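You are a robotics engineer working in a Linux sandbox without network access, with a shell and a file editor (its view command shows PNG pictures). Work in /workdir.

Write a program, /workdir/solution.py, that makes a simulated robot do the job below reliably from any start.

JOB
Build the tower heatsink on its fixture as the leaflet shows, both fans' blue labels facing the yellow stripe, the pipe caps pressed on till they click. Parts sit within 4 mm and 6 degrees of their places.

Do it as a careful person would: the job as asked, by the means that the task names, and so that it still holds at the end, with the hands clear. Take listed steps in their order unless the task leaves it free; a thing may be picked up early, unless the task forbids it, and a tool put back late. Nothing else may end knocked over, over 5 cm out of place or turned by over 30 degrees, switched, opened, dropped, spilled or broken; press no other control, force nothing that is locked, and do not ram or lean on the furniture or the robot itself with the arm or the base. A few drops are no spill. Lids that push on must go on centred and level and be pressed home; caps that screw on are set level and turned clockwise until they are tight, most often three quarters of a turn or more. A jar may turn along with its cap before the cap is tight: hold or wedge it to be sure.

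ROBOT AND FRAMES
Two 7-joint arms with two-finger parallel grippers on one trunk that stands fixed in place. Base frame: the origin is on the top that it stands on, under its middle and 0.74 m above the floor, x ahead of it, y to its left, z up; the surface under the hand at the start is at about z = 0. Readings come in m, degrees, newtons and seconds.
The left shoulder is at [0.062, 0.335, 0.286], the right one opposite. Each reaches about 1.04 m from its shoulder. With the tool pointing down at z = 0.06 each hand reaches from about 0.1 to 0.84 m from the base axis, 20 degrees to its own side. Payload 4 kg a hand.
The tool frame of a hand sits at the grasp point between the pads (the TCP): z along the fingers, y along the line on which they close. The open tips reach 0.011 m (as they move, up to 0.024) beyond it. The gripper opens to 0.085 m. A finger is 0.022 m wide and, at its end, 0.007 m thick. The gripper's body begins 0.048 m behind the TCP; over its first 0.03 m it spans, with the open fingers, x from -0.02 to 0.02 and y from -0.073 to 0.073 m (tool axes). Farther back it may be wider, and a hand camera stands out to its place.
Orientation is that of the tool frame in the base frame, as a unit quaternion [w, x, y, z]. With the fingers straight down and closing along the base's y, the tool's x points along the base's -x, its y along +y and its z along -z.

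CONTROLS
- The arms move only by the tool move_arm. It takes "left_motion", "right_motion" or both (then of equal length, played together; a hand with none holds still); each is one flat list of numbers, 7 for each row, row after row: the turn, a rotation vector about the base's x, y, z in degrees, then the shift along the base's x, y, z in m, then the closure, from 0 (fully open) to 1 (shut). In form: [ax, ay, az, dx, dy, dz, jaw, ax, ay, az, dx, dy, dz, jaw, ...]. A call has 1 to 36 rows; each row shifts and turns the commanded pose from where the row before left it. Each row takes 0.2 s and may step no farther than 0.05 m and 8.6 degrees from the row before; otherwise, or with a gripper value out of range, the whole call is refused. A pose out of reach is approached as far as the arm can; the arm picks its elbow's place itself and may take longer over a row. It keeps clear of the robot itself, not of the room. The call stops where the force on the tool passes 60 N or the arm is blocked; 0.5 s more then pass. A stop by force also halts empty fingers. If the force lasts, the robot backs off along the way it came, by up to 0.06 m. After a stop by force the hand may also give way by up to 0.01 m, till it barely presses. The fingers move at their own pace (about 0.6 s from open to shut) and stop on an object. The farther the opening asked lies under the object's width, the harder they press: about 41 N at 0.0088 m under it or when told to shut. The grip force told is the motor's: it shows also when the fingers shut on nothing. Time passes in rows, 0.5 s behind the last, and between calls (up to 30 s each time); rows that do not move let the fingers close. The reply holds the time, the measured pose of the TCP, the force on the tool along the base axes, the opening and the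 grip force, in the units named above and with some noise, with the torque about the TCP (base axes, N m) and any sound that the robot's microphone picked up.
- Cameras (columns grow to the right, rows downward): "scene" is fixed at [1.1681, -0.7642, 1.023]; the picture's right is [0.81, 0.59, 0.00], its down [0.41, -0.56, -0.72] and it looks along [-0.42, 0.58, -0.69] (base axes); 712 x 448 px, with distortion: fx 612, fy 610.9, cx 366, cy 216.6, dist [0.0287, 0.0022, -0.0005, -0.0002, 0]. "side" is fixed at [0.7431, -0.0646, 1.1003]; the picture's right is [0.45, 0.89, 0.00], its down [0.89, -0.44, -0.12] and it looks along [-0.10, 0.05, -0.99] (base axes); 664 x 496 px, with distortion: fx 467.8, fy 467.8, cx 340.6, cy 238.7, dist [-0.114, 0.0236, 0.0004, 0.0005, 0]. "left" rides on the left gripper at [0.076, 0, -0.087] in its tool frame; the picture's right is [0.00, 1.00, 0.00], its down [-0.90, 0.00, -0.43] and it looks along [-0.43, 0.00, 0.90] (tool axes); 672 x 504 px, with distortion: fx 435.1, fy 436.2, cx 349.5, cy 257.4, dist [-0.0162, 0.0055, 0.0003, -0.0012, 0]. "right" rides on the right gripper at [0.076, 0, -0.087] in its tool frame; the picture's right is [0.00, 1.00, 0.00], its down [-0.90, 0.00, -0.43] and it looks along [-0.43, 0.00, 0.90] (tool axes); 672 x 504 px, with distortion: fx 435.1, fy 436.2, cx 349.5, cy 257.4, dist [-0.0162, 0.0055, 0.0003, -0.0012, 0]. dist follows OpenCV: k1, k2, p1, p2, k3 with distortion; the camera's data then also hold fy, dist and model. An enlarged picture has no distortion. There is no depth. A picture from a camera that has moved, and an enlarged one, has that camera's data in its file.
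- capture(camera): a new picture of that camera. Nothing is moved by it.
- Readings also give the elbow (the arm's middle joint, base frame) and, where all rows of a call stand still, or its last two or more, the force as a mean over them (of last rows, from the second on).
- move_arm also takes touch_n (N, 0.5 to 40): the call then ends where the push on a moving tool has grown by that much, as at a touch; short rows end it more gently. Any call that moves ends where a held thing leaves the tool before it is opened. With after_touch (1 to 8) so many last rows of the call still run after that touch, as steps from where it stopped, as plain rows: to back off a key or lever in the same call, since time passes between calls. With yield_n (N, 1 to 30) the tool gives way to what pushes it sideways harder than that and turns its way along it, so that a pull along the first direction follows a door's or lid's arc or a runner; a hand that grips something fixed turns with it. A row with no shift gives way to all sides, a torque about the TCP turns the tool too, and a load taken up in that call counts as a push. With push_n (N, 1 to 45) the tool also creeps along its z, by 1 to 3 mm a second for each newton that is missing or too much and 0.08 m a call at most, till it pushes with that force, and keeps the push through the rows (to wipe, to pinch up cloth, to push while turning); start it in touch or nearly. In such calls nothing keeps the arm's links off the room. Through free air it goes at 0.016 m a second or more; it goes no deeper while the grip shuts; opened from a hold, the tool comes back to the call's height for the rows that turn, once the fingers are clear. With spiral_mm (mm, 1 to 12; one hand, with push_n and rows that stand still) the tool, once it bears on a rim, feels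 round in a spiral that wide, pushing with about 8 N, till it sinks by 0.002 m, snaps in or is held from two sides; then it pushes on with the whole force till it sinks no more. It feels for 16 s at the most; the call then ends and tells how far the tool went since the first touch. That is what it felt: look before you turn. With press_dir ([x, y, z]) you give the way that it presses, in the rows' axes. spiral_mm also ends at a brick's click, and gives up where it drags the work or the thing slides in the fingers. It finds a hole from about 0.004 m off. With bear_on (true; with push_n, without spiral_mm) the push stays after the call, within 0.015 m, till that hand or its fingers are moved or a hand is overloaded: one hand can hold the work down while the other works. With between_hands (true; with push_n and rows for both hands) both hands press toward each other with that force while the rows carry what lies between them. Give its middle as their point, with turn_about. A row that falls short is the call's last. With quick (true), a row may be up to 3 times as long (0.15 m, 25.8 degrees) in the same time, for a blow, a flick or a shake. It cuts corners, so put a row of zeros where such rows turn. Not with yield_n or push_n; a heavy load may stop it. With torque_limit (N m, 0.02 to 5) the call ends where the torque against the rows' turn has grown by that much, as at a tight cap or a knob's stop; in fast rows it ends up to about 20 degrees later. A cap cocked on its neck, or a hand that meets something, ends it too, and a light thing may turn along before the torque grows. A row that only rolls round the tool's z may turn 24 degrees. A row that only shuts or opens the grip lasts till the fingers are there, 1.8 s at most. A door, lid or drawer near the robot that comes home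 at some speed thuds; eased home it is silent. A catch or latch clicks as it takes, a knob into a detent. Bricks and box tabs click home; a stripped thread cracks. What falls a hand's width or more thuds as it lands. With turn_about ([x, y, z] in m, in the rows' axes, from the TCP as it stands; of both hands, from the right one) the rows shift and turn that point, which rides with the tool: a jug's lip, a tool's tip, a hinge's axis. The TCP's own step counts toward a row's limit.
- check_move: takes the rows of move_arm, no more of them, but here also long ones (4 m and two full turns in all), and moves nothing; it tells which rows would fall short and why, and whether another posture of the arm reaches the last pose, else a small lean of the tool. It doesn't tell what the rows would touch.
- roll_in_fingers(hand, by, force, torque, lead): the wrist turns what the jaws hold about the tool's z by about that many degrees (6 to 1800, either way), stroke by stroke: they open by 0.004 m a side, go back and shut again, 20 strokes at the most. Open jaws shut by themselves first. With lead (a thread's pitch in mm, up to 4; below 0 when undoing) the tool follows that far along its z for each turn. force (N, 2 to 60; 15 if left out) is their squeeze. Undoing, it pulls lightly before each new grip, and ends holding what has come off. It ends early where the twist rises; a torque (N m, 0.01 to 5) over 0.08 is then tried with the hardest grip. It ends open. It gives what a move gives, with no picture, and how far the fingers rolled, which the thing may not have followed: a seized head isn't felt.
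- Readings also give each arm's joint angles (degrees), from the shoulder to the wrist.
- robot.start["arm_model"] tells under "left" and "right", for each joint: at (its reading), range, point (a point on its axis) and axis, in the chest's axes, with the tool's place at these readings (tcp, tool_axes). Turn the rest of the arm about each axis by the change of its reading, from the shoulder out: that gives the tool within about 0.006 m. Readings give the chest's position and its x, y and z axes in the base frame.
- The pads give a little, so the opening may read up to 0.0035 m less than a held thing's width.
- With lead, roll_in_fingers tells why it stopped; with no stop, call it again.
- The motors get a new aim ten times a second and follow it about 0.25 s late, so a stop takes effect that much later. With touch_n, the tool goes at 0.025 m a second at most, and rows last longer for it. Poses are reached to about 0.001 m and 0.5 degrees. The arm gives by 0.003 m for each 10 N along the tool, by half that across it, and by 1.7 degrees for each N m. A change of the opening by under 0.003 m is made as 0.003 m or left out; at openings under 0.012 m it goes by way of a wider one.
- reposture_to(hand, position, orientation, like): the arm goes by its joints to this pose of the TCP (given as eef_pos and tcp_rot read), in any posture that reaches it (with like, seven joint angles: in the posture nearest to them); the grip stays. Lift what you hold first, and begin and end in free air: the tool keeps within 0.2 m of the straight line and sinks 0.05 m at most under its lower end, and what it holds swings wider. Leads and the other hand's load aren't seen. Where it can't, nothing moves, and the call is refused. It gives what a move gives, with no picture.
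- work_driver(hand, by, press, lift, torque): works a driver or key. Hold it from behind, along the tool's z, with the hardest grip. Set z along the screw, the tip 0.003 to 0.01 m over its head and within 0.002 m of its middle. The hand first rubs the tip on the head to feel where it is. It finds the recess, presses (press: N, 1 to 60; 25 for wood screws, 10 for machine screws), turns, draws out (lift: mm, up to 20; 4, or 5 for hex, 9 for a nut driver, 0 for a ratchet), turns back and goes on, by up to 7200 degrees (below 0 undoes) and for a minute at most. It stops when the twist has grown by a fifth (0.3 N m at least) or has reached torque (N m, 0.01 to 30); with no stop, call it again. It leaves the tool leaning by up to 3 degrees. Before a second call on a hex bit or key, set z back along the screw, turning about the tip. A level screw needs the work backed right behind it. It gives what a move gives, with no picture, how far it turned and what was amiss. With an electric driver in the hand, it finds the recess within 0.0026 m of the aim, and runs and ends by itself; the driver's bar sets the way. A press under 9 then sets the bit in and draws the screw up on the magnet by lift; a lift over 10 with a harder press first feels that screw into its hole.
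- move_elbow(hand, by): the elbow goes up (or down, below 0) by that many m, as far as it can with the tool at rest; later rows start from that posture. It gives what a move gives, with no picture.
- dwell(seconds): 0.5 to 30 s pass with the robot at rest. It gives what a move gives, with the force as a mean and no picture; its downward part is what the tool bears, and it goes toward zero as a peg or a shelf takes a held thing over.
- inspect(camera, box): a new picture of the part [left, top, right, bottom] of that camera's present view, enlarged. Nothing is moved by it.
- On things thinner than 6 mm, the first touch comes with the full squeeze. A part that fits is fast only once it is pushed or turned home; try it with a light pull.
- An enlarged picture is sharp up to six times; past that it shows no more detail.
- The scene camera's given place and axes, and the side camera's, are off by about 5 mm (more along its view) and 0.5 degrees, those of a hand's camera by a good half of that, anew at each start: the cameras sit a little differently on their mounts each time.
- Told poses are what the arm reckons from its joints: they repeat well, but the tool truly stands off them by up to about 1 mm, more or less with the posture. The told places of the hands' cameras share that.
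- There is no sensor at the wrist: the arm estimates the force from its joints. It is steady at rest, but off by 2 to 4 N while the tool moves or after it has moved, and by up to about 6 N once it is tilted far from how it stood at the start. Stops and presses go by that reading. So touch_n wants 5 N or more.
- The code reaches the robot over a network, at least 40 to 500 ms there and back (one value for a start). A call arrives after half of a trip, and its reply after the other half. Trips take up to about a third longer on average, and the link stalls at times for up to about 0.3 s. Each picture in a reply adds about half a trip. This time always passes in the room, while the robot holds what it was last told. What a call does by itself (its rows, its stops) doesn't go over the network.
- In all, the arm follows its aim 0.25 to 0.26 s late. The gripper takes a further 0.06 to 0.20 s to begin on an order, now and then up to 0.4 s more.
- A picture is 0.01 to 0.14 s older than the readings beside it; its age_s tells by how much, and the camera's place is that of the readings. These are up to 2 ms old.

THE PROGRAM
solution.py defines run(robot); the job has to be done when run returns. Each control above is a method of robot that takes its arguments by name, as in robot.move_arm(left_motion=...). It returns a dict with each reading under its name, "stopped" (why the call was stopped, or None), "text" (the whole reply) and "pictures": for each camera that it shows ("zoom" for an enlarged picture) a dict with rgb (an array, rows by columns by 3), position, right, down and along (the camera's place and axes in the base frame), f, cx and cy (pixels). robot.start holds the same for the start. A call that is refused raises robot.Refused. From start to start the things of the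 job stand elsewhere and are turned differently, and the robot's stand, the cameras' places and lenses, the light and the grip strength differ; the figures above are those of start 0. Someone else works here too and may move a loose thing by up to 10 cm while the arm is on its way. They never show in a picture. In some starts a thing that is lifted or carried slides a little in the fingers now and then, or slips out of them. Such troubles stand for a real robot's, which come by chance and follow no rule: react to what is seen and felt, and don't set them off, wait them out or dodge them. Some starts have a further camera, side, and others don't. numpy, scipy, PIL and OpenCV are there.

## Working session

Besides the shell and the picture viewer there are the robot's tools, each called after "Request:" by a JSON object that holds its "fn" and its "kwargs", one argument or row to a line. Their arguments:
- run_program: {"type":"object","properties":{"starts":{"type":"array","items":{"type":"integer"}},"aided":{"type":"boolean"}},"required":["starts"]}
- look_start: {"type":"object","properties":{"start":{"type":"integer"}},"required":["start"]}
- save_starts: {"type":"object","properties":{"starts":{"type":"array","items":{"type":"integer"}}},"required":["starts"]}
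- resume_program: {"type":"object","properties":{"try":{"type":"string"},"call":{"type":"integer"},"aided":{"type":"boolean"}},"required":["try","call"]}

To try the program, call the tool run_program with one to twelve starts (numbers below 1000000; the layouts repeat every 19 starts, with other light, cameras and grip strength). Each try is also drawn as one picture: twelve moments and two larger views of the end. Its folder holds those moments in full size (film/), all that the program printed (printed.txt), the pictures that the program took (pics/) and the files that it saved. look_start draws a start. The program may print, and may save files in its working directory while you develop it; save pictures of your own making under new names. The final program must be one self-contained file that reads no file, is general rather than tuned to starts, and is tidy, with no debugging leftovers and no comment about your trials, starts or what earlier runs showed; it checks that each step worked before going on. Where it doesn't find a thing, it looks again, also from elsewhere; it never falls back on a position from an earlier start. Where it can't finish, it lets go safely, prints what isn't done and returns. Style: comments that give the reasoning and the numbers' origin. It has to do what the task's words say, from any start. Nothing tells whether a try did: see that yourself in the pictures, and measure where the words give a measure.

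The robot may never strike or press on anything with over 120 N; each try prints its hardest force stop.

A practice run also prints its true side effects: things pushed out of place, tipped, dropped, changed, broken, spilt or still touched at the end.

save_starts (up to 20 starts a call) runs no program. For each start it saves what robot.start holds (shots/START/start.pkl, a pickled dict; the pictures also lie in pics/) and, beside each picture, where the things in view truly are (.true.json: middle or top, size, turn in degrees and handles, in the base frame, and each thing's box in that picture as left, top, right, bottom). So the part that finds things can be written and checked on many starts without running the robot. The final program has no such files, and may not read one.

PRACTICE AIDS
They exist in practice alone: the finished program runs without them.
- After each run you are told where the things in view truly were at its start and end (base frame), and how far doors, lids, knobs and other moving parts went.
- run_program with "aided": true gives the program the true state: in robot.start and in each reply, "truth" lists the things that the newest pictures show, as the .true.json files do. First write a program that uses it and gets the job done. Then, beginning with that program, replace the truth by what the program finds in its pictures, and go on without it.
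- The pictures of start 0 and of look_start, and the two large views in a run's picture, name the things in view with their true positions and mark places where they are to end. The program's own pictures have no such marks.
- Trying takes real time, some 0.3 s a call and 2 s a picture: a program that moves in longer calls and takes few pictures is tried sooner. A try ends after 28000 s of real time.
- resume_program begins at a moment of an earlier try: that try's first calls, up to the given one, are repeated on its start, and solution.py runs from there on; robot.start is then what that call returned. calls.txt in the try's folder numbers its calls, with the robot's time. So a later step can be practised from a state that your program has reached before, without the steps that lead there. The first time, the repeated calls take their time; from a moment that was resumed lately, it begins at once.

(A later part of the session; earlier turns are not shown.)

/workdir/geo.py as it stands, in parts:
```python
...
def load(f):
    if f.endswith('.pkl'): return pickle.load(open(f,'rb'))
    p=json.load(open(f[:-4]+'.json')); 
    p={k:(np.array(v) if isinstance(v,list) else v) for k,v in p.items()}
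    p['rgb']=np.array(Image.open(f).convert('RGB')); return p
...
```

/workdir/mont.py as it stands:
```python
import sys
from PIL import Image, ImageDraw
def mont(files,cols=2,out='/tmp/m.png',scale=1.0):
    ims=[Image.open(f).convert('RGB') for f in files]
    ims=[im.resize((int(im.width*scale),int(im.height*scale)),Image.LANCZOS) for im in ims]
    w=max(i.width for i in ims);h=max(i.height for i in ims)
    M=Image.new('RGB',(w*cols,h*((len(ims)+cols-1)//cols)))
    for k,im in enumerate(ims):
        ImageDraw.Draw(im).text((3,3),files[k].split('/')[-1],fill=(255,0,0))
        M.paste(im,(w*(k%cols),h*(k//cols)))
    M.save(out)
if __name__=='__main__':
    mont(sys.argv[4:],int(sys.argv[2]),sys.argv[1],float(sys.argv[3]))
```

View /tmp/a.png

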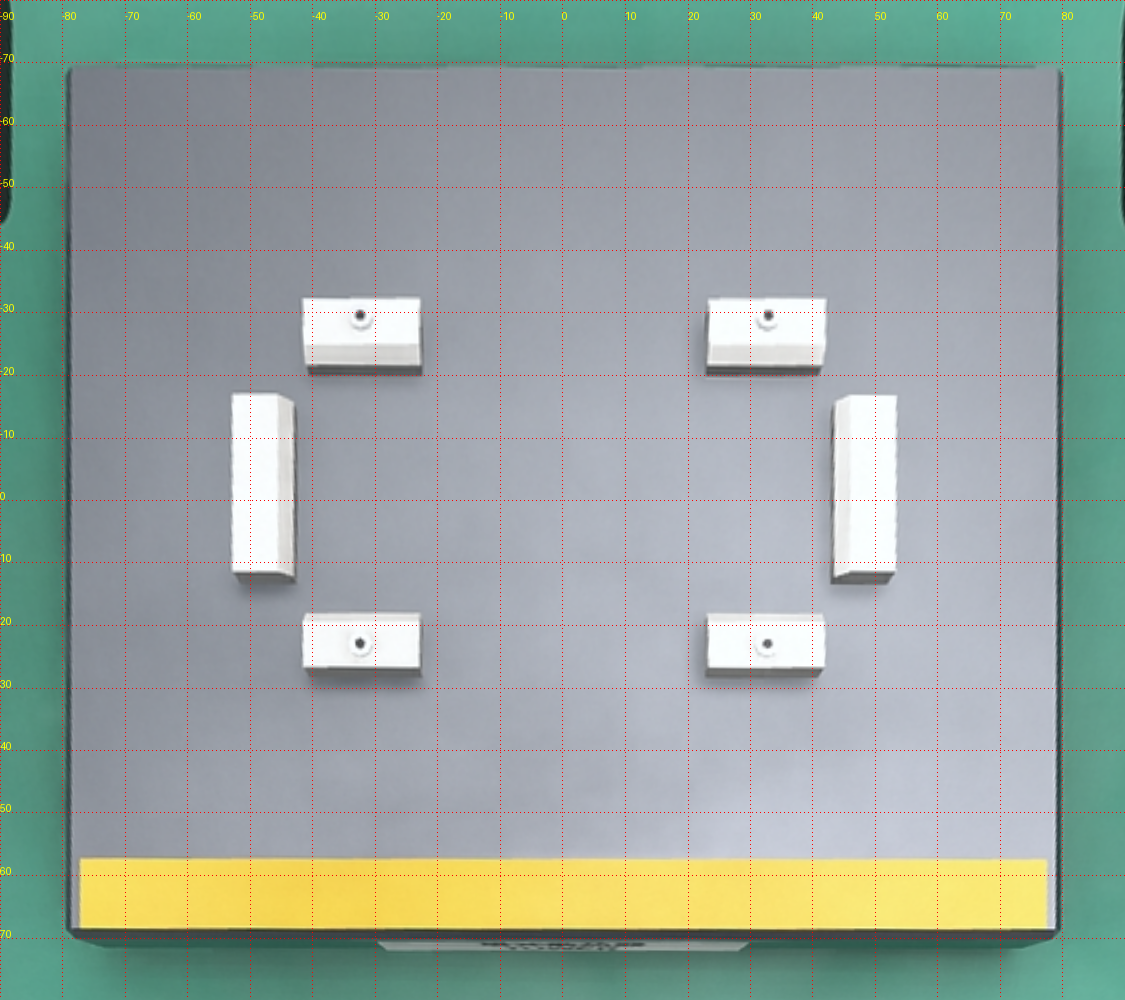

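```bash
cd /workdir; ls; cat dev/p1_geometry.py; cat dev/p2_vision.py
```

```text
dev
geo.py
lib0.py
mont.py
pics
runs
shots
solution.py
start0
import numpy as np
from scipy import fft, ndimage, optimize
from scipy.spatial.transform import Rotation

MM = 0.001
X, Y, Z = np.eye(3)

# ------------------------------------------------------------------ poses
# A pose is a 4 x 4 matrix.  Angles are in degrees and lengths in m, unless marked as mm.

DOWN = np.diag([-1.0, 1.0, -1.0])       # the tool's axes with the fingers straight down


def turn(vector):
    return Rotation.from_rotvec(vector, degrees=True).as_matrix()


def turn_vector(matrix):
    return Rotation.from_matrix(matrix).as_rotvec(degrees=True)


def unit(v):
    return v / np.maximum(np.linalg.norm(v, axis=-1, keepdims=True), 1e-12)


def pose(position=(0, 0, 0), rotation=np.eye(3)):
    T = np.eye(4)
    T[:3, :3], T[:3, 3] = rotation, position
    return T


def flat_pose(position, yaw):
    return pose(position, turn(Z * yaw))


def inverse(T):
    return pose(-T[:3, :3].T @ T[:3, 3], T[:3, :3].T)


def apply(T, points):
    return np.asarray(points, float) @ T[:3, :3].T + T[:3, 3]


def shifted(T, shift):
    return pose(T[:3, 3] + shift, T[:3, :3])


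def yaw_of(T):
    return np.degrees(np.arctan2(T[1, 0], T[0, 0]))


def tilt_of(T):
    return np.degrees(np.arccos(np.clip(T[2, 2], -1, 1)))


def wrap(angle, period=360.0):
    return (angle + period / 2) % period - period / 2


def attitude(yaw, lean=0.0):
    """Fingers down.  The camera is on the side -x at yaw 0, -y at 90, +x at 180 and +y at 270.
    A lean tips the fingers toward the camera's side; at 25 degrees the camera looks straight down."""
    return turn(Z * yaw) @ DOWN @ turn(Y * lean)


def to_angles(R):
    """A tool attitude as (swing about x, swing about y, yaw).  Going straight from one such triple
    to another passes through yaw 180, the middle of the wrist's range, and never round its back."""
    axis = np.cross(-Z, R[:, 2])
    swing = unit(axis) * np.degrees(np.arctan2(np.linalg.norm(axis), -R[2, 2]))
    return np.array([swing[0], swing[1], yaw_of(turn(-swing) @ R @ DOWN) % 360])


def from_angles(angles):
    return turn([angles[0], angles[1], 0]) @ attitude(angles[2])


# ------------------------------------------------------------------ the gripper (from its data sheet)

OPEN = 0.085
CAMERA = pose([0.076, 0, -0.087], turn(Y * -25.5) @ np.array([[0, -1, 0], [1, 0, 0], [0, 0, 1.0]]))


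def tip_reach(width):
    """How far the fingertips stand beyond the TCP.  They swing on links 57 mm long, which gives
    the stated 11 mm when open and 24 mm when shut."""
    across = 0.0376 - (OPEN - width) / 2
    return min(0.024, 0.011 + np.sqrt(0.05715 ** 2 - across ** 2) - 0.043)


def finger_boxes(width):
    """Boxes (low corner, high corner; tool frame) round the pads and the links behind them."""
    tip, half = tip_reach(width), width / 2
    boxes = []
    for low, high in (([-0.0118, half - 0.0005, tip - 0.039], [0.0118, half + 0.015, tip + 0.001]),
                      ([-0.016, half, tip - 0.06], [0.016, half + 0.035, tip - 0.037]),
                      ([-0.021, 0, -0.1], [0.021, 0.073, -0.048])):
        boxes += [(low, high), ([low[0], -high[1], low[2]], [high[0], -low[1], high[2]])]
    return np.array(boxes)


# ------------------------------------------------------------------ pictures

class View:
    """One picture.  For a hand camera, `mount` corrects where it sits on the hand and `width` is
    the gripper's opening, which tells what the fingers hide."""

    def __init__(self, picture, mount=np.eye(4), width=None):
        axes = np.stack([picture["right"], picture["down"], picture["along"]], 1)
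        self.told = pose(picture["position"], Rotation.from_matrix(axes).as_matrix())
        self.tool = self.told @ inverse(CAMERA)
        self.pose = self.told @ mount
        self.width = width
        self.rgb = np.asarray(picture["rgb"], np.float32)
        self.size = np.array(self.rgb.shape[1::-1])
        self.focal = np.array([picture["f"], picture.get("fy", picture["f"])])
        self.centre = np.array([picture["cx"], picture["cy"]])
        self.dist = picture.get("dist")

    @property
    def eye(self):
        return self.pose[:3, 3]

    def _distort(self, q):
        if self.dist is None:
            return q
        k1, k2, p1, p2, k3 = self.dist
        x, y = q[..., 0], q[..., 1]
        r2 = np.minimum(x * x + y * y, 4.0)
        gain = 1 + r2 * (k1 + r2 * (k2 + r2 * k3))
        return np.stack([x * gain + 2 * p1 * x * y + p2 * (r2 + 2 * x * x),
                         y * gain + p1 * (r2 + 2 * y * y) + 2 * p2 * x * y], -1)

    def project(self, points):
        local = (points - self.eye) @ self.pose[:3, :3]
        return self._distort(local[..., :2] / np.maximum(local[..., 2:], 1e-3)) * self.focal + self.centre

    def rays(self, pixels):
        seen = (np.asarray(pixels, float) - self.centre) / self.focal
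        q = seen
        for _ in range(5):
            q = q + seen - self._distort(q)
        return unit(np.concatenate([q, np.ones_like(q[..., :1])], -1) @ self.pose[:3, :3].T)

    def at_height(self, pixels, z):
        rays = self.rays(pixels)
        return self.eye + rays * ((z - self.eye[2]) / rays[..., 2:])

    def pixel_size(self, points):
        return np.maximum((points - self.eye) @ self.pose[:3, 2], 1e-3) / self.focal[0]

    def sees(self, points):
        """Which points lie in the picture and not behind this hand's fingers."""
        pixels = self.project(points)
        free = np.all((pixels > 2) & (pixels < self.size - 3), -1)
        if self.width is not None:
            to_tool = inverse(self.tool)
            eye = apply(to_tool, self.eye)
            way = apply(to_tool, points) - eye + 1e-9
            for low, high in finger_boxes(self.width):
                a, b = (low - eye) / way, (high - eye) / way
                enter, leave = np.minimum(a, b).max(-1), np.maximum(a, b).min(-1)
                free &= ~((enter < leave) & (enter < 0.995))
        return free

    def colour(self, pixels):
        where = [pixels[..., 1], pixels[..., 0]]
        return np.stack([ndimage.map_coordinates(self.rgb[..., c], where, order=1, mode="nearest")
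                         for c in range(3)], -1)

    def plan(self, z, step):
        """The picture as a map of the level plane at height z: points, colours, what is in sight."""
        corners = self.at_height(self.size * np.array([[0, 0], [0, 1], [1, 0], [1, 1]]), z)[:, :2]
        low = np.maximum(corners.min(0), self.eye[:2] - 0.45)
        high = np.minimum(corners.max(0), self.eye[:2] + 0.45)
        xs, ys = np.meshgrid(*[np.arange(a, b, step) for a, b in zip(low, high)], indexing="ij")
        points = np.stack([xs, ys, np.full_like(xs, z)], -1)
        return points, self.colour(self.project(points)), self.sees(points)


def edge_field(image, blur):
    """Edges as complex numbers: the angle is twice that of the gradient (counted from the first
    image axis), so light-dark and dark-light are alike; the size runs up to 1 for any clear edge,
    so that black parts count as much as shiny ones."""
    a = ndimage.gaussian_filter(image, (blur, blur, 0), order=(1, 0, 0)) * blur
    b = ndimage.gaussian_filter(image, (blur, blur, 0), order=(0, 1, 0)) * blur
    power = (a * a + b * b).sum(-1)
    floor = max(4 * np.median(power), 0.02 * np.percentile(power, 90), 2.0)
    field = ((a + 1j * b) ** 2).sum(-1) / (power + floor)
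    return field * np.sqrt((power + 1e-6) / (ndimage.maximum_filter(power, 2 * int(1.5 * blur) + 1) + 1e-6))


def image_normals(view, points, tangents):
    pixels = view.project(points)
    along = unit(view.project(points + 1e-4 * tangents) - pixels)
    return pixels, along[..., ::-1] * [1, -1]


def scan(view, outline, z, yaws, least, step=1.25 * MM):
    """Level poses at height z, best first, at which the outline lies on edges of the picture."""
    points, image, seen = view.plan(z, step)
    field = edge_field(image, 1.0) * ndimage.binary_erosion(seen, iterations=2)
    model, tangents = outline(np.array([0, 0, 1.0]))
    model, tangents = (v[np.abs(model[:, 2]) < 1.5 * MM] for v in (model, tangents))
    size = [fft.next_fast_len(n + int(0.12 / step)) for n in seen.shape]
    spectrum = fft.fft2(field.astype(np.complex64), size)
    best, best_yaw = np.full(seen.shape, -1.0), np.zeros(seen.shape)
    for yaw in yaws:
        R = turn(Z * yaw)
        cells, t = np.round((model @ R.T)[:, :2] / step).astype(int), tangents @ R.T
        stamp = np.zeros(size, np.complex64)
        np.add.at(stamp, tuple(cells.T), -(t[:, 0] + 1j * t[:, 1]) ** 2 / len(t))
        score = fft.ifft2(spectrum * np.conj(fft.fft2(stamp))).real[:seen.shape[0], :seen.shape[1]]
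        best_yaw[score > best] = yaw
        best = np.maximum(best, score)
    peaks = np.argwhere((best == ndimage.maximum_filter(best, 11)) & (best > least))
    peaks = sorted(map(tuple, peaks), key=lambda cell: -best[cell])
    return [flat_pose(points[cell], best_yaw[cell]) for cell in peaks]


def best_of(view, outline, poses, blur=0.7 * MM):
    """Of many poses near each other, the one whose outline lies best on edges of the picture."""
    middle = poses[len(poses) // 2]
    model, tangents = outline(apply(inverse(middle), view.eye))
    keep = np.flatnonzero(view.sees(apply(middle, model)))
    if len(keep) < 8:
        return middle
    keep = keep[::1 + len(keep) // 160]
    model, tangents = model[keep], tangents[keep]
    field = edge_field(view.rgb, max(1.0, blur / np.median(view.pixel_size(apply(middle, model)))))
    scores = []
    for chunk in np.array_split(poses, 1 + len(poses) // 2000):
        turned = chunk[:, :3, :3].transpose(0, 2, 1)
        pixels, normals = image_normals(view, model @ turned + chunk[:, None, :3, 3], tangents @ turned)
        cells = np.clip(np.round(pixels).astype(int), 0, view.size - 1)
        wanted = (normals[..., 1] - 1j * normals[..., 0]) ** 2
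        scores.append((field[cells[..., 1], cells[..., 0]] * wanted).real.mean(1))
    return poses[np.argmax(np.concatenate(scores))]


def variations(T, frame, **spans):
    """Poses round T.  spans: x, y, z (mm) and rx, ry, rz (degrees) as (half range, step), meant in
    the axes and about the origin of `frame`."""
    axes = [np.arange(-spans[k][0], spans[k][0] + 1e-6, spans[k][1]) if k in spans else [0.0]
            for k in ("x", "y", "z", "rx", "ry", "rz")]
    grid = np.stack(np.meshgrid(*axes, indexing="ij"), -1).reshape(-1, 6)
    moves = np.tile(np.eye(4), (len(grid), 1, 1))
    moves[:, :3, :3], moves[:, :3, 3] = turn(grid[:, 3:]), grid[:, :3] * MM
    return frame @ moves @ inverse(frame) @ T


def nearest_edges(view, points, tangents, reach):
    """Looks across each model edge, up to `reach` to both sides, for the edge in the picture.
    Gives where it is (pixels), the direction across it, and whether there is a clear one."""
    pixels, normals = image_normals(view, points, tangents)
    span = np.maximum(reach / view.pixel_size(points), 2.0)[:, None]
    offsets = np.arange(-np.ceil(span.max()) - 3, np.ceil(span.max()) + 3.1, 0.5)
    line = pixels[:, None] + offsets[:, None] * normals[:, None]
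    sideways = (normals[:, ::-1] * [1, -1])[:, None]
    profile = sum(view.colour(line + k * sideways) for k in (-1, 0, 1)) / 3
    slope = np.linalg.norm(ndimage.gaussian_filter1d(profile, 1.6, axis=1, order=1), axis=-1) * 2
    peak = (slope >= np.roll(slope, 1, 1)) & (slope >= np.roll(slope, -1, 1)) & (np.abs(offsets) <= span)
    merit = peak * np.sqrt(slope) * (1 - 0.6 * (offsets / span) ** 2)
    at, rows = np.clip(merit.argmax(1), 1, len(offsets) - 2), np.arange(len(points))
    before, top, after = slope[rows, at - 1], slope[rows, at], slope[rows, at + 1]
    fine = np.clip(0.5 * (after - before) / np.maximum(2 * top - before - after, 1e-6), -1, 1)
    clear = (merit.max(1) > 0) & (top > 3.0)        # grain alone gives slopes of 1 to 2 grey levels a pixel
    return pixels + (offsets[at] + 0.5 * fine)[:, None] * normals, normals, clear


class Fit:
    """An outline drawn onto the edges in one or more pictures.

    slack: how far the pose may stray from the guess (standard deviations: x, y, z in mm, then turns
    about them in degrees), in the axes of `frame`; 0 holds that freedom fixed.
    Results: pose; support, the share of the edge points in sight that lie on an edge; shown, the
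    share of all edge points that is in sight."""

    def __init__(self, views, outline, guess, slack, frame=None, reaches=(2.0, 1.0, 0.5), prior=None):
        frame = pose(guess[:3, 3]) if frame is None else frame
        slack = np.asarray(slack, float)
        self.pose, self.support, self.shown = guess, 0.0, 0.0
        for reach in reaches:
            self._match(views, outline, reach * MM)
            if sum(len(m[1]) for m in self.matches) < 8:
                return
            self._solve(guess if prior is None else prior, frame, slack, reach)
        total, seen = self._match(views, outline, reaches[-1] * MM)
        near = sum(np.sum(np.abs(self.errors(m)) < np.maximum(0.25 * MM, 0.9 * m[0].pixel_size(apply(self.pose, m[1]))))
                   for m in self.matches)
        self.support, self.shown = near / max(seen, 1), seen / total

    def _match(self, views, outline, reach):
        self.matches, total, seen = [], 0, 0
        for view in views:
            model, tangents = outline(apply(inverse(self.pose), view.eye))
            keep = view.sees(apply(self.pose, model))
            total, seen = total + len(model), seen + keep.sum()
            if keep.any():
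                model, tangents = model[keep], tangents[keep] @ self.pose[:3, :3].T
                pixels, normals, clear = nearest_edges(view, apply(self.pose, model), tangents, reach)
                self.matches.append((view, model[clear], pixels[clear], normals[clear]))
        return total, seen

    def errors(self, match, T=None):
        view, model, pixels, normals = match
        points = apply(self.pose if T is None else T, model)
        return ((view.project(points) - pixels) * normals).sum(-1) * view.pixel_size(points)

    def _solve(self, prior, frame, slack, reach):
        def placed(v):
            return frame @ pose(v[:3] * MM, turn(v[3:])) @ inverse(frame) @ prior

        def errors_mm(v):
            T = placed(v)
            return np.concatenate([self.errors(m, T) for m in self.matches]) / MM

        so_far = inverse(frame) @ self.pose @ inverse(prior) @ frame
        v = np.concatenate([so_far[:3, 3] / MM, turn_vector(so_far[:3, :3])])
        free = np.flatnonzero(slack)
        noise = 0.5         # mm a point: far more than its scatter, since neighbours share their errors
        for _ in range(5):
            e = errors_mm(v)
            J = np.stack([(errors_mm(v + 0.01 * np.eye(6)[k]) - e) / 0.01 for k in free], 1)
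            weight = 1 / (1 + (e / (0.25 * reach)) ** 2) ** 2 / noise ** 2
            v[free] -= np.linalg.solve(J.T @ (J * weight[:, None]) + np.diag(slack[free] ** -2),
                                       J.T @ (weight * e) + v[free] / slack[free] ** 2)
        self.pose = placed(v)


# ------------------------------------------------------------------ outlines
# An outline gives, for an eye in the part's frame, points on its visible edges and their tangents.
# Their arguments are in mm.

def segment(a, b, spacing=2.5):
    a, b = np.array(a, float), np.array(b, float)
    shares = np.linspace(0, 1, max(2, int(np.linalg.norm(b - a) / spacing) + 1))[:, None]
    return (a + shares * (b - a)) * MM, np.tile(unit(b - a), (len(shares), 1))


def ring(centre, radius, count=24):
    angle = np.arange(count) * 2 * np.pi / count
    outward = np.stack([np.cos(angle), np.sin(angle), 0 * angle], 1)
    return (np.array(centre) + radius * outward) * MM, np.cross(Z, outward)


def sides(half_x, half_y, z=0.0, corner=1.5):
    """The four straight sides of a level rectangle, without its corners."""
    x, y = half_x - corner, half_y - corner
    return ([segment([s * half_x, -y, z], [s * half_x, y, z]) for s in (-1, 1)]
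            + [segment([-x, s * half_y, z], [x, s * half_y, z]) for s in (-1, 1)])


def joined(pieces):
    return tuple(np.concatenate(v) for v in zip(*pieces))


def fixed_outline(pieces):
    edges = joined(pieces)
    return lambda eye: edges


def flanks(eye, low, high, spacing=2.5):
    """The two lines along which the eye grazes a cylinder or cone on the z axis; low and high are
    its ends as (z, radius)."""
    eye = eye / MM
    away, bearing = np.hypot(eye[0], eye[1]), np.arctan2(eye[1], eye[0])
    at_eye = low[1] + (high[1] - low[1]) * (eye[2] - low[0]) / (high[0] - low[0])
    if abs(at_eye) >= away:
        return []
    lines = []
    for angle in bearing + np.array([-1, 1]) * np.arccos(at_eye / away):
        outward = np.array([np.cos(angle), np.sin(angle), 0])
        lines.append(segment(low[1] * outward + low[0] * Z, high[1] * outward + high[0] * Z, spacing))
    return lines


def arc(eye, z, radius, toward, count=24):
    """The half of a rim that is turned toward the eye (toward = 1) or away from it (-1)."""
    points, tangents = ring([0, 0, z], radius, count)
    keep = toward * (unit(points[:, :2]) @ unit(eye[:2])) > 0.2
    return points[keep], tangents[keep]
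```

```bash
cd /workdir; cat dev/core0.py; cat /tmp/t1.py; cat /tmp/cal.py; cat geo.py; cat solution.py; ls runs runs/009_start16 shots/0
```

```text
import numpy as np, pickle
from scipy.spatial.transform import Rotation as Rot
from PIL import Image
DOWN = np.diag([-1.0, 1.0, -1.0])
def rotv(v): return Rot.from_rotvec(v, degrees=True).as_matrix()
def rotvec(R): return Rot.from_matrix(R).as_rotvec(degrees=True)
def rz(a): return rotv([0,0,a])
def attitude(yaw, lean=0.0):
    """fingers down, camera turned by yaw; lean tips the fingers toward the camera side"""
    return rz(yaw) @ DOWN @ rotv([0, lean, 0])
def split(R):
    z=R[:,2]; ax=np.cross([0,0,-1.],z); s=np.linalg.norm(ax)
    t=ax/max(s,1e-12)*np.degrees(np.arctan2(s,-z[2]))
    Y=rotv(-t)@R@DOWN
    return np.array([t[0],t[1],np.degrees(np.arctan2(Y[1,0],Y[0,0]))%360])
def join(a): return rotv([a[0],a[1],0])@rz(a[2])@DOWN
class Hand:
    def __init__(s,robot,name):
        s.r=robot; s.n=name; s.o=robot.start; s.jaw=0.; s.sync()
    @property
    def pos(s): return np.array(s.o[s.n+'_eef_pos'])
    @property
    def rot(s): return Rot.from_quat(np.roll(s.o[s.n+'_tcp_rot'],-1)).as_matrix()
    @property
    def force(s): return np.array(s.o[s.n+'_force'])
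    @property
    def width(s): return s.o[s.n+'_gripper_width']
    def sync(s): s.p,s.R=s.pos,s.rot
    def info(s,tag=''):
        o=s.o; n=s.n
        print(tag,'t',o['time'],'p',o[n+'_eef_pos'],'dcmd',np.round((s.pos-s.p)*1e3,1),np.round(rotvec(s.rot@s.R.T),1),'F',o[n+'_force'],'M',o[n+'_moment'],'w',o[n+'_gripper_width'],o[n+'_finger_force'],'q',o[n+'_joint angles'],[l[:150] for l in o['text'].split('\n') if not l.startswith(('left_','right_','time','chest','left joints','right joints'))])
    def home(s,p,R,like):
        s.o=s.r.reposture_to(hand=s.n,position=[float(x) for x in p],orientation=[float(x) for x in np.roll(Rot.from_matrix(R).as_quat(),1)],like=like); s.sync()
    def go(s,p=None,R=None,w=None,step=0.04,still=0,**kw):
        if w is not None: s.jaw=float(np.clip(1-w/0.085,0,1))
        p=s.p if p is None else np.array(p,float); R=s.R if R is None else R
        a,b=split(s.R),split(R)
        n=int(max(1,np.ceil(np.linalg.norm(p-s.p)/step),np.ceil((np.linalg.norm((b-a)[:2])+abs(b[2]-a[2]))/8)))
        rows=[[*rotvec(join(a+(b-a)*(k+1)/n)@join(a+(b-a)*k/n).T),*((p-s.p)/n),s.jaw] for k in range(n)]+[[0]*6+[s.jaw]]*still
        for k in range(0,len(rows),36):
            s.o=s.r.move_arm(**{s.n+'_motion':[float(x) for r in rows[k:k+36] for x in r]},**kw)
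            if s.o['stopped']: break
        s.p,s.R=p,R
        if s.o['stopped'] or 'out of reach' in s.o['text'] or 'push_n' in kw or 'yield_n' in kw: s.sync()
        return s.o
    def by(s,d,**kw): return s.go(s.p+np.array(d),**kw)
def project(p,X):
    d=np.array(X)-p['position']; z=d@p['along']
    return np.array([p['cx']+p['f']*(d@p['right'])/z,p['cy']+p['f']*(d@p['down'])/z]),z
CAM=np.array([0.076,0,-0.087]); ALONG=np.array([-0.43,0,0.9028])
def keep(p,name):
    Image.fromarray(np.asarray(p['rgb']).astype(np.uint8)).save(name+'.png'); pickle.dump(p,open(name+'.pkl','wb')); return p
def zoom(robot,cam,X,w,name,hand=None):
    p=dict(robot.start['pictures'][cam])
    if hand is not None:
        R=hand.rot; p.update(position=hand.pos+R@CAM,right=R[:,1],along=R@ALONG,down=R@np.cross(ALONG,[0,1,0]))
    c,z=project(p,X); w=w*p['f']/z; H,W=p['rgb'].shape[:2]
    box=[int(max(0,c[0]-w)),int(max(0,c[1]-w*H/W)),int(min(W,c[0]+w)),int(min(H,c[1]+w*H/W))]
    return keep(robot.inspect(camera=cam,box=box)['pictures']['zoom'],name)
def aim(X,R,dist): return np.array(X)-R@ALONG*dist-R@CAM
def homes(robot):
    L,Rr=Hand(robot,'left'),Hand(robot,'right')
    for h,y in ((L,0.32),(Rr,-0.32)):
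        h.go([h.p[0],h.p[1],0.35]); h.home([0.45,y,0.35],attitude(180),[0,20,0,95,0,65,0]); h.info('home')
    return L,Rr
import pickle,sys,time,glob
exec(open('/workdir/dev/p1_geometry.py').read()+open('/workdir/dev/p2_vision.py').read())
from PIL import Image, ImageDraw
def V(f,mount=np.eye(4),w=OPEN): return View(pickle.load(open(f,'rb')),mount,w)
def draw(view,items,out,k=2,gamma=0.8):
    I=Image.fromarray((255*(view.rgb/255)**gamma).astype(np.uint8)).resize((int(view.size[0]*k),int(view.size[1]*k)),Image.BICUBIC); D=ImageDraw.Draw(I)
    for ol,T in items:
        P=apply(T,ol(apply(inverse(T),view.eye))[0]); uv=(view.project(P)+.5)*k-.5
        for (u,v),s in zip(uv,view.sees(P)): D.ellipse([u-1,v-1,u+1,v+1],fill=(255,0,0) if s else (255,255,0))
    I.save(out)
import sys; sys.path.insert(0,'/workdir')
from geo import *
from scipy.optimize import least_squares
from scipy.spatial.transform import Rotation as Rot
def dots(p):
    g=p['rgb'].astype(float).mean(2); out=[]
    for sx,sy in [(-1,-1),(-1,1),(1,-1),(1,1)]:
        X=np.array([0.5+sx*0.026,-0.05+sy*0.0325,0.022]); uv=proj(p,X); s=p['f']/((X-p['position'])@p['along'])
        r=0.0009*s
        L=ndi.gaussian_laplace(g,r*0.75)
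        w=int(0.0045*s); u,v=np.round(uv).astype(int)
        mx=ndi.grey_closing(g,size=int(r*3)|1)-g
        sub=(ndi.gaussian_filter(mx,r*.5))[v-w:v+w+1,u-w:u+w+1]; i,j=np.unravel_index(sub.argmax(),sub.shape)
        c=np.array([u-w+j,v-w+i],float)
        yy,xx=np.mgrid[:g.shape[0],:g.shape[1]]
        for _ in range(3):
            m=np.hypot(xx-c[0],yy-c[1])<r*1.7
            lo=g[m].min(); hi=np.median(g[(np.hypot(xx-c[0],yy-c[1])<r*2.2)&~m]); W=np.clip(lo+0.7*(hi-lo)-g,0,None)*m
            c=np.array([(W*xx).sum(),(W*yy).sum()])/W.sum()
        out.append(c)
    return np.array(out)
def corr(p,d):
    q=dict(p); M=np.stack([p['right'],p['down'],p['along']],1); q['position']=p['position']+M@d[:3]*1e-3
    M=M@Rot.from_rotvec(d[3:6],degrees=True).as_matrix(); q['right'],q['down'],q['along']=M.T; return q
for h in ['right','left']:
    P=[load(f'cal_{h}{i}.pkl') for i in range(10)]; D=[dots(p) for p in P]
    def res(v,idx):
        R=Rot.from_euler('z',v[9],degrees=True).as_matrix()
        X=np.array([[sx*v[10],sy*v[11],0] for sx,sy in [(-1,-1),(-1,1),(1,-1),(1,1)]])*1e-3@R.T+v[6:9]*1e-3
        return np.concatenate([((proj(corr(P[i],v),X)-D[i])*((X[0]-P[i]['position'])@P[i]['along'])/P[i]['f']*1e3).ravel() for i in idx])
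    for idx in [range(10),[0,1,3,5,6,8],[0,3,4,7,8]]:
        s=least_squares(res,[0,0,0,0,0,0,500,-50,22,0,26,32.5],args=(idx,))
        print(h,np.round(s.x,2),'rms',np.sqrt(np.mean(s.fun**2)).round(3))
        if len(idx)==10: print(np.round(s.fun.reshape(-1,8),2))
    pickle.dump(s.x,open(f'/tmp/cal16_{h}.pkl','wb'))
import numpy as np, pickle, json
from PIL import Image, ImageDraw
from scipy import ndimage as ndi
def load(f):
    if f.endswith('.pkl'): return pickle.load(open(f,'rb'))
    p=json.load(open(f[:-4]+'.json')); 
    p={k:(np.array(v) if isinstance(v,list) else v) for k,v in p.items()}
    p['rgb']=np.array(Image.open(f).convert('RGB')); return p
def proj(p,X):
    d=np.asarray(X,float)-p['position']; z=d@p['along']; x=d@p['right']/z; y=d@p['down']/z
    if p.get('dist') is not None:
        k1,k2,p1,p2,k3=p['dist']; r2=x*x+y*y; g=1+k1*r2+k2*r2*r2+k3*r2**3
        x,y=x*g+2*p1*x*y+p2*(r2+2*x*x), y*g+p1*(r2+2*y*y)+2*p2*x*y
    return np.stack([p['cx']+p['f']*x,p['cy']+p.get('fy',p['f'])*y],-1)
def ray(p,uv):
    uv=np.asarray(uv,float); x=(uv[...,0]-p['cx'])/p['f']; y=(uv[...,1]-p['cy'])/p.get('fy',p['f'])
    if p.get('dist') is not None:
        k1,k2,p1,p2,k3=p['dist']; x0,y0=x,y
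        for _ in range(8):
            r2=x*x+y*y; g=1+k1*r2+k2*r2*r2+k3*r2**3
            x,y=(x0-2*p1*x*y-p2*(r2+2*x*x))/g,(y0-p1*(r2+2*y*y)-2*p2*x*y)/g
    return x[...,None]*p['right']+y[...,None]*p['down']+p['along']
def onz(p,uv,z):
    d=ray(p,uv); return p['position']+d*((z-p['position'][2])/d[...,2])[...,None]
def ortho(p,c,z,hx,hy,res=0.0002,grid=0.01,gamma=1):
    xs=np.arange(-hx,hx,res); ys=np.arange(-hy,hy,res)
    X,Y=np.meshgrid(xs+c[0],ys+c[1],indexing='ij')
    uv=proj(p,np.stack([X,Y,np.full_like(X,z)],-1)).astype(np.float32)
    im=np.stack([ndi.map_coordinates(p['rgb'][...,k].astype(float),[uv[...,1],uv[...,0]],order=1) for k in range(3)],-1)
    im=(255*(im/255.)**gamma).astype(np.uint8)
    if grid:
        T=[]
        for k in range(-20,21):
            i=int(round((k*grid+hx)/res)); j=int(round((k*grid+hy)/res))
            if 0<=i<im.shape[0]: im[i,::4]=(255,0,0); T.append(((0,i-10),k))
            if 0<=j<im.shape[1]: im[::4,j]=(255,0,0); T.append(((j,10),k))
        I=Image.fromarray(im); D=ImageDraw.Draw(I)
        for q,k in T: D.text(q,str(int(round(k*grid*1000))),fill=(255,255,0))
        im=np.array(I)
    return im
import numpy as np, pickle
from scipy.spatial.transform import Rotation as Rot
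from PIL import Image
DOWN = np.diag([-1.0, 1.0, -1.0])
def rotv(v): return Rot.from_rotvec(v, degrees=True).as_matrix()
def rotvec(R): return Rot.from_matrix(R).as_rotvec(degrees=True)
def rz(a): return rotv([0,0,a])
def attitude(yaw, lean=0.0):
    """fingers down, camera turned by yaw; lean tips the fingers toward the camera side"""
    return rz(yaw) @ DOWN @ rotv([0, lean, 0])
def split(R):
    z=R[:,2]; ax=np.cross([0,0,-1.],z); s=np.linalg.norm(ax)
    t=ax/max(s,1e-12)*np.degrees(np.arctan2(s,-z[2]))
    Y=rotv(-t)@R@DOWN
    return np.array([t[0],t[1],np.degrees(np.arctan2(Y[1,0],Y[0,0]))%360])
def join(a): return rotv([a[0],a[1],0])@rz(a[2])@DOWN
class Hand:
    def __init__(s,robot,name):
        s.r=robot; s.n=name; s.o=robot.start; s.jaw=0.; s.sync()
    @property
    def pos(s): return np.array(s.o[s.n+'_eef_pos'])
    @property
    def rot(s): return Rot.from_quat(np.roll(s.o[s.n+'_tcp_rot'],-1)).as_matrix()
    @property
    def force(s): return np.array(s.o[s.n+'_force'])
    @property
    def width(s): return s.o[s.n+'_gripper_width']
    def sync(s): s.p,s.R=s.pos,s.rot
    def info(s,tag=''):
        o=s.o; n=s.n
        print(tag,'t',o['time'],'p',o[n+'_eef_pos'],'dcmd',np.round((s.pos-s.p)*1e3,1),np.round(rotvec(s.rot@s.R.T),1),'F',o[n+'_force'],'M',o[n+'_moment'],'w',o[n+'_gripper_width'],o[n+'_finger_force'],'q',o[n+'_joint angles'],[l[:150] for l in o['text'].split('\n') if not l.startswith(('left_','right_','time','chest','left joints','right joints'))])
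    def home(s,p,R,like):
        s.o=s.r.reposture_to(hand=s.n,position=[float(x) for x in p],orientation=[float(x) for x in np.roll(Rot.from_matrix(R).as_quat(),1)],like=like); s.sync()
    def go(s,p=None,R=None,w=None,step=0.04,still=0,**kw):
        if w is not None: s.jaw=float(np.clip(1-w/0.085,0,1))
        p=s.p if p is None else np.array(p,float); R=s.R if R is None else R
        a,b=split(s.R),split(R)
        n=int(max(1,np.ceil(np.linalg.norm(p-s.p)/step),np.ceil((np.linalg.norm((b-a)[:2])+abs(b[2]-a[2]))/8)))
        rows=[[*rotvec(join(a+(b-a)*(k+1)/n)@join(a+(b-a)*k/n).T),*((p-s.p)/n),s.jaw] for k in range(n)]+[[0]*6+[s.jaw]]*still
        for k in range(0,len(rows),36):
            s.o=s.r.move_arm(**{s.n+'_motion':[float(x) for r in rows[k:k+36] for x in r]},**kw)
            if s.o['stopped']: break
        s.p,s.R=p,R
        if s.o['stopped'] or 'out of reach' in s.o['text'] or 'push_n' in kw or 'yield_n' in kw: s.sync()
        return s.o
    def by(s,d,**kw): return s.go(s.p+np.array(d),**kw)
def project(p,X):
    d=np.array(X)-p['position']; z=d@p['along']
    return np.array([p['cx']+p['f']*(d@p['right'])/z,p['cy']+p['f']*(d@p['down'])/z]),z
CAM=np.array([0.076,0,-0.087]); ALONG=np.array([-0.43,0,0.9028])
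def keep(p,name):
    Image.fromarray(np.asarray(p['rgb']).astype(np.uint8)).save(name+'.png'); pickle.dump(p,open(name+'.pkl','wb')); return p
def zoom(robot,cam,X,w,name,hand=None):
    p=dict(robot.start['pictures'][cam])
    if hand is not None:
        R=hand.rot; p.update(position=hand.pos+R@CAM,right=R[:,1],along=R@ALONG,down=R@np.cross(ALONG,[0,1,0]))
    c,z=project(p,X); w=w*p['f']/z; H,W=p['rgb'].shape[:2]
    box=[int(max(0,c[0]-w)),int(max(0,c[1]-w*H/W)),int(min(W,c[0]+w)),int(min(H,c[1]+w*H/W))]
    return keep(robot.inspect(camera=cam,box=box)['pictures']['zoom'],name)
def aim(X,R,dist): return np.array(X)-R@ALONG*dist-R@CAM
def homes(robot):
    L,Rr=Hand(robot,'left'),Hand(robot,'right')
    for h,y in ((L,0.32),(Rr,-0.32)):
        h.go([h.p[0],h.p[1],0.35]); h.home([0.45,y,0.35],attitude(180),[0,20,0,95,0,65,0]); h.info('home')
    return L,Rr
def run(robot):
    T=robot.start['truth']; T=T['things'] if isinstance(T,dict) else T
    pickle.dump(T,open('truth.pkl','wb'))
    pos=lambda n,k=0:np.array([x for x in T if x['name']==n][k]['centre'])
    L,R=homes(robot)
    F=pos('base block')+[-0.085,0.195,0.002]
    def cap(h,name): keep(robot.capture(camera=h.n)['pictures'][h.n],name)
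    def look(h,X,A,d,w,name,off=(0,0,0)):
        h.go(aim(X,A,d)+off,A); zoom(robot,h.n,X,w,name,h)
    for h,s,Y in ((R,-1,270),(L,1,90)):
        A=attitude(180,25)
        h.go(aim([0.5,s*0.28,0],A,0.45),A); cap(h,f'sv_{h.n}0')
        h.go(aim([0.5,0,0],A,0.45),A); cap(h,f'sv_{h.n}1')
        for i,(yaw,lean,d,off) in enumerate([(360-Y,0,0.22,(0,0,0)),(180,0,0.22,(0,0,0)),(Y,0,0.22,(0,0,0)),(Y,0,0.28,(0.07,0,0)),(Y,0,0.28,(-0.07,0,0)),(Y,35,0.22,(0,0,0))]):
            look(h,F,attitude(yaw,lean),d,0.12,f'cal_{h.n}{i}',off)
        h.go([0.5,s*0.1,0.3])
        if s<0:
            look(h,pos('base block'),attitude(Y,0),0.2,0.08,'base')
            h.go(h.p+[0,0,0.15])
            look(h,pos('short heat pipe',3)+[0,0,0.05],attitude(Y,0),0.2,0.08,'pipe3',(0,0,0))
            look(h,pos('short heat pipe',1)+[0,0,0.05],attitude(180,0),0.22,0.12,'pipes',(0,0,0))
            h.go(h.p+[0,0,0.1],attitude(Y,0))
            look(h,pos('spring bracket'),attitude(Y,25),0.35,0.11,'bracket')
            look(h,pos('fan cradle'),attitude(Y,25),0.35,0.11,'cradle')
            look(h,pos('fan cradle'),attitude(Y,10),0.22,0.11,'cradle2')
            look(h,pos('top cover'),attitude(Y,0),0.22,0.11,'cover')
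            h.go(h.p+[0,0,0.2])
            look(h,pos('pipe cap')+[0,0.05,0],attitude(Y,0),0.36,0.11,'caps')
        else:
            look(h,pos('fin pack',1),attitude(Y,20),0.22,0.1,'fin')
            h.go(h.p+[0,0,0.1])
            look(h,pos('tower fan',0)+[0,0,0.02],attitude(180,0),0.2,0.08,'fan0')
            look(h,pos('tower fan',1)+[0,0,0.02],attitude(180,0),0.2,0.08,'fan1')
        h.go([0.45,s*0.35,0.35]); h.home([0.45,s*0.35,0.35],attitude(180),[0,20,0,95,0,65,0])
runs:
002_start16
003_start16
004_start16
005_start16
006_start16
007_start16
008_start16
009_start1
009_start12
009_start15
009_start16
009_start3
009_start8

runs/009_start16:
base.pkl
base.png
bracket.pkl
bracket.png
cal_left0.pkl
cal_left0.png
cal_left1.pkl
cal_left1.png
cal_left2.pkl
cal_left2.png
cal_left3.pkl
cal_left3.png
cal_left4.pkl
cal_left4.png
cal_left5.pkl
cal_left5.png
cal_right0.pkl
cal_right0.png
cal_right1.pkl
cal_right1.png
cal_right2.pkl
cal_right2.png
cal_right3.pkl
cal_right3.png
cal_right4.pkl
cal_right4.png
cal_right5.pkl
cal_right5.png
calls.txt
caps.pkl
caps.png
cover.pkl
cover.png
cradle.pkl
cradle.png
cradle2.pkl
cradle2.png
fan0.pkl
fan0.png
fan1.pkl
fan1.png
film
film.png
fin.pkl
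fin.png
pics
pipe3.pkl
pipe3.png
pipes.pkl
pipes.png
printed.txt
solution.py
sv_left0.pkl
sv_left0.png
sv_left1.pkl
sv_left1.png
sv_right0.pkl
sv_right0.png
sv_right1.pkl
sv_right1.png
truth.pkl

shots/0:
pics
start.pkl
```

```bash
cd /workdir/runs/009_start3; python3 ../../mont.py /tmp/m.png 4 0.7 sv_right0.png sv_right1.png sv_left0.png cal_right2.png base.png pipe3.png pipes.png bracket.png cradle.png cradle2.png cover.png caps.png fin.png fan0.png fan1.png cal_right5.png; python3 -c "
import pickle
for t in pickle.load(open('truth.pkl','rb')): print(t)"
```

```text
{'name': 'base block', 'centre': [0.635, -0.195, 0.018], 'size': [0.084, 0.038, 0.024], 'yaw': 90.0, 'tilt': 0, 'foot_top_z': [0.006, 0.03]}
{'name': 'spring bracket', 'centre': [0.56, -0.195, 0.021], 'size': [0.128, 0.038, 0.014], 'yaw': 90.0, 'tilt': 0, 'foot_top_z': [0.014, 0.028]}
{'name': 'fan cradle', 'centre': [0.445, -0.19, 0.021], 'size': [0.104, 0.104, 0.03], 'yaw': 90.0, 'tilt': 0, 'foot_top_z': [0.006, 0.036]}
{'name': 'tower fan', 'centre': [0.62, 0.35, 0.046], 'size': [0.08, 0.025, 0.08], 'yaw': 90.0, 'tilt': 0, 'foot_top_z': [0.006, 0.086]}
{'name': 'tower fan', 'centre': [0.535, 0.35, 0.046], 'size': [0.08, 0.025, 0.08], 'yaw': 90.0, 'tilt': 0, 'foot_top_z': [0.006, 0.086]}
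{'name': 'fin pack', 'centre': [0.631, 0.19, 0.013], 'size': [0.104, 0.044, 0.014], 'yaw': 90.0, 'tilt': 0, 'foot_top_z': [0.006, 0.02]}
{'name': 'fin pack', 'centre': [0.557, 0.19, 0.013], 'size': [0.104, 0.044, 0.014], 'yaw': 90.0, 'tilt': 0, 'foot_top_z': [0.006, 0.02]}
{'name': 'fin pack', 'centre': [0.483, 0.19, 0.013], 'size': [0.104, 0.044, 0.014], 'yaw': 90.0, 'tilt': 0, 'foot_top_z': [0.006, 0.02]}
{'name': 'fin pack', 'centre': [0.409, 0.19, 0.013], 'size': [0.104, 0.044, 0.014], 'yaw': 90.0, 'tilt': 0, 'foot_top_z': [0.006, 0.02]}
{'name': 'fin pack', 'centre': [0.435, 0.35, 0.013], 'size': [0.104, 0.044, 0.014], 'yaw': 90.0, 'tilt': 0, 'foot_top_z': [0.006, 0.02]}
{'name': 'top cover', 'centre': [0.46, -0.35, 0.015], 'size': [0.104, 0.104, 0.018], 'yaw': 90.0, 'tilt': 0, 'foot_top_z': [0.006, 0.024]}
{'name': 'short heat pipe', 'centre': [0.57, -0.41, 0.082], 'size': [0.008, 0.008, 0.152], 'yaw': 90.0, 'tilt': 0, 'foot_top_z': [0.006, 0.158]}
{'name': 'short heat pipe', 'centre': [0.57, -0.37, 0.082], 'size': [0.008, 0.008, 0.152], 'yaw': 90.0, 'tilt': 0, 'foot_top_z': [0.006, 0.158]}
{'name': 'short heat pipe', 'centre': [0.57, -0.33, 0.082], 'size': [0.008, 0.008, 0.152], 'yaw': 90.0, 'tilt': 0, 'foot_top_z': [0.006, 0.158]}
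{'name': 'short heat pipe', 'centre': [0.57, -0.29, 0.082], 'size': [0.008, 0.008, 0.152], 'yaw': 90.0, 'tilt': 0, 'foot_top_z': [0.006, 0.158]}
{'name': 'pipe cap', 'centre': [0.635, -0.41, 0.017], 'size': [0.016, 0.016, 0.021], 'yaw': 90.0, 'tilt': 0, 'foot_top_z': [0.006, 0.027]}
```

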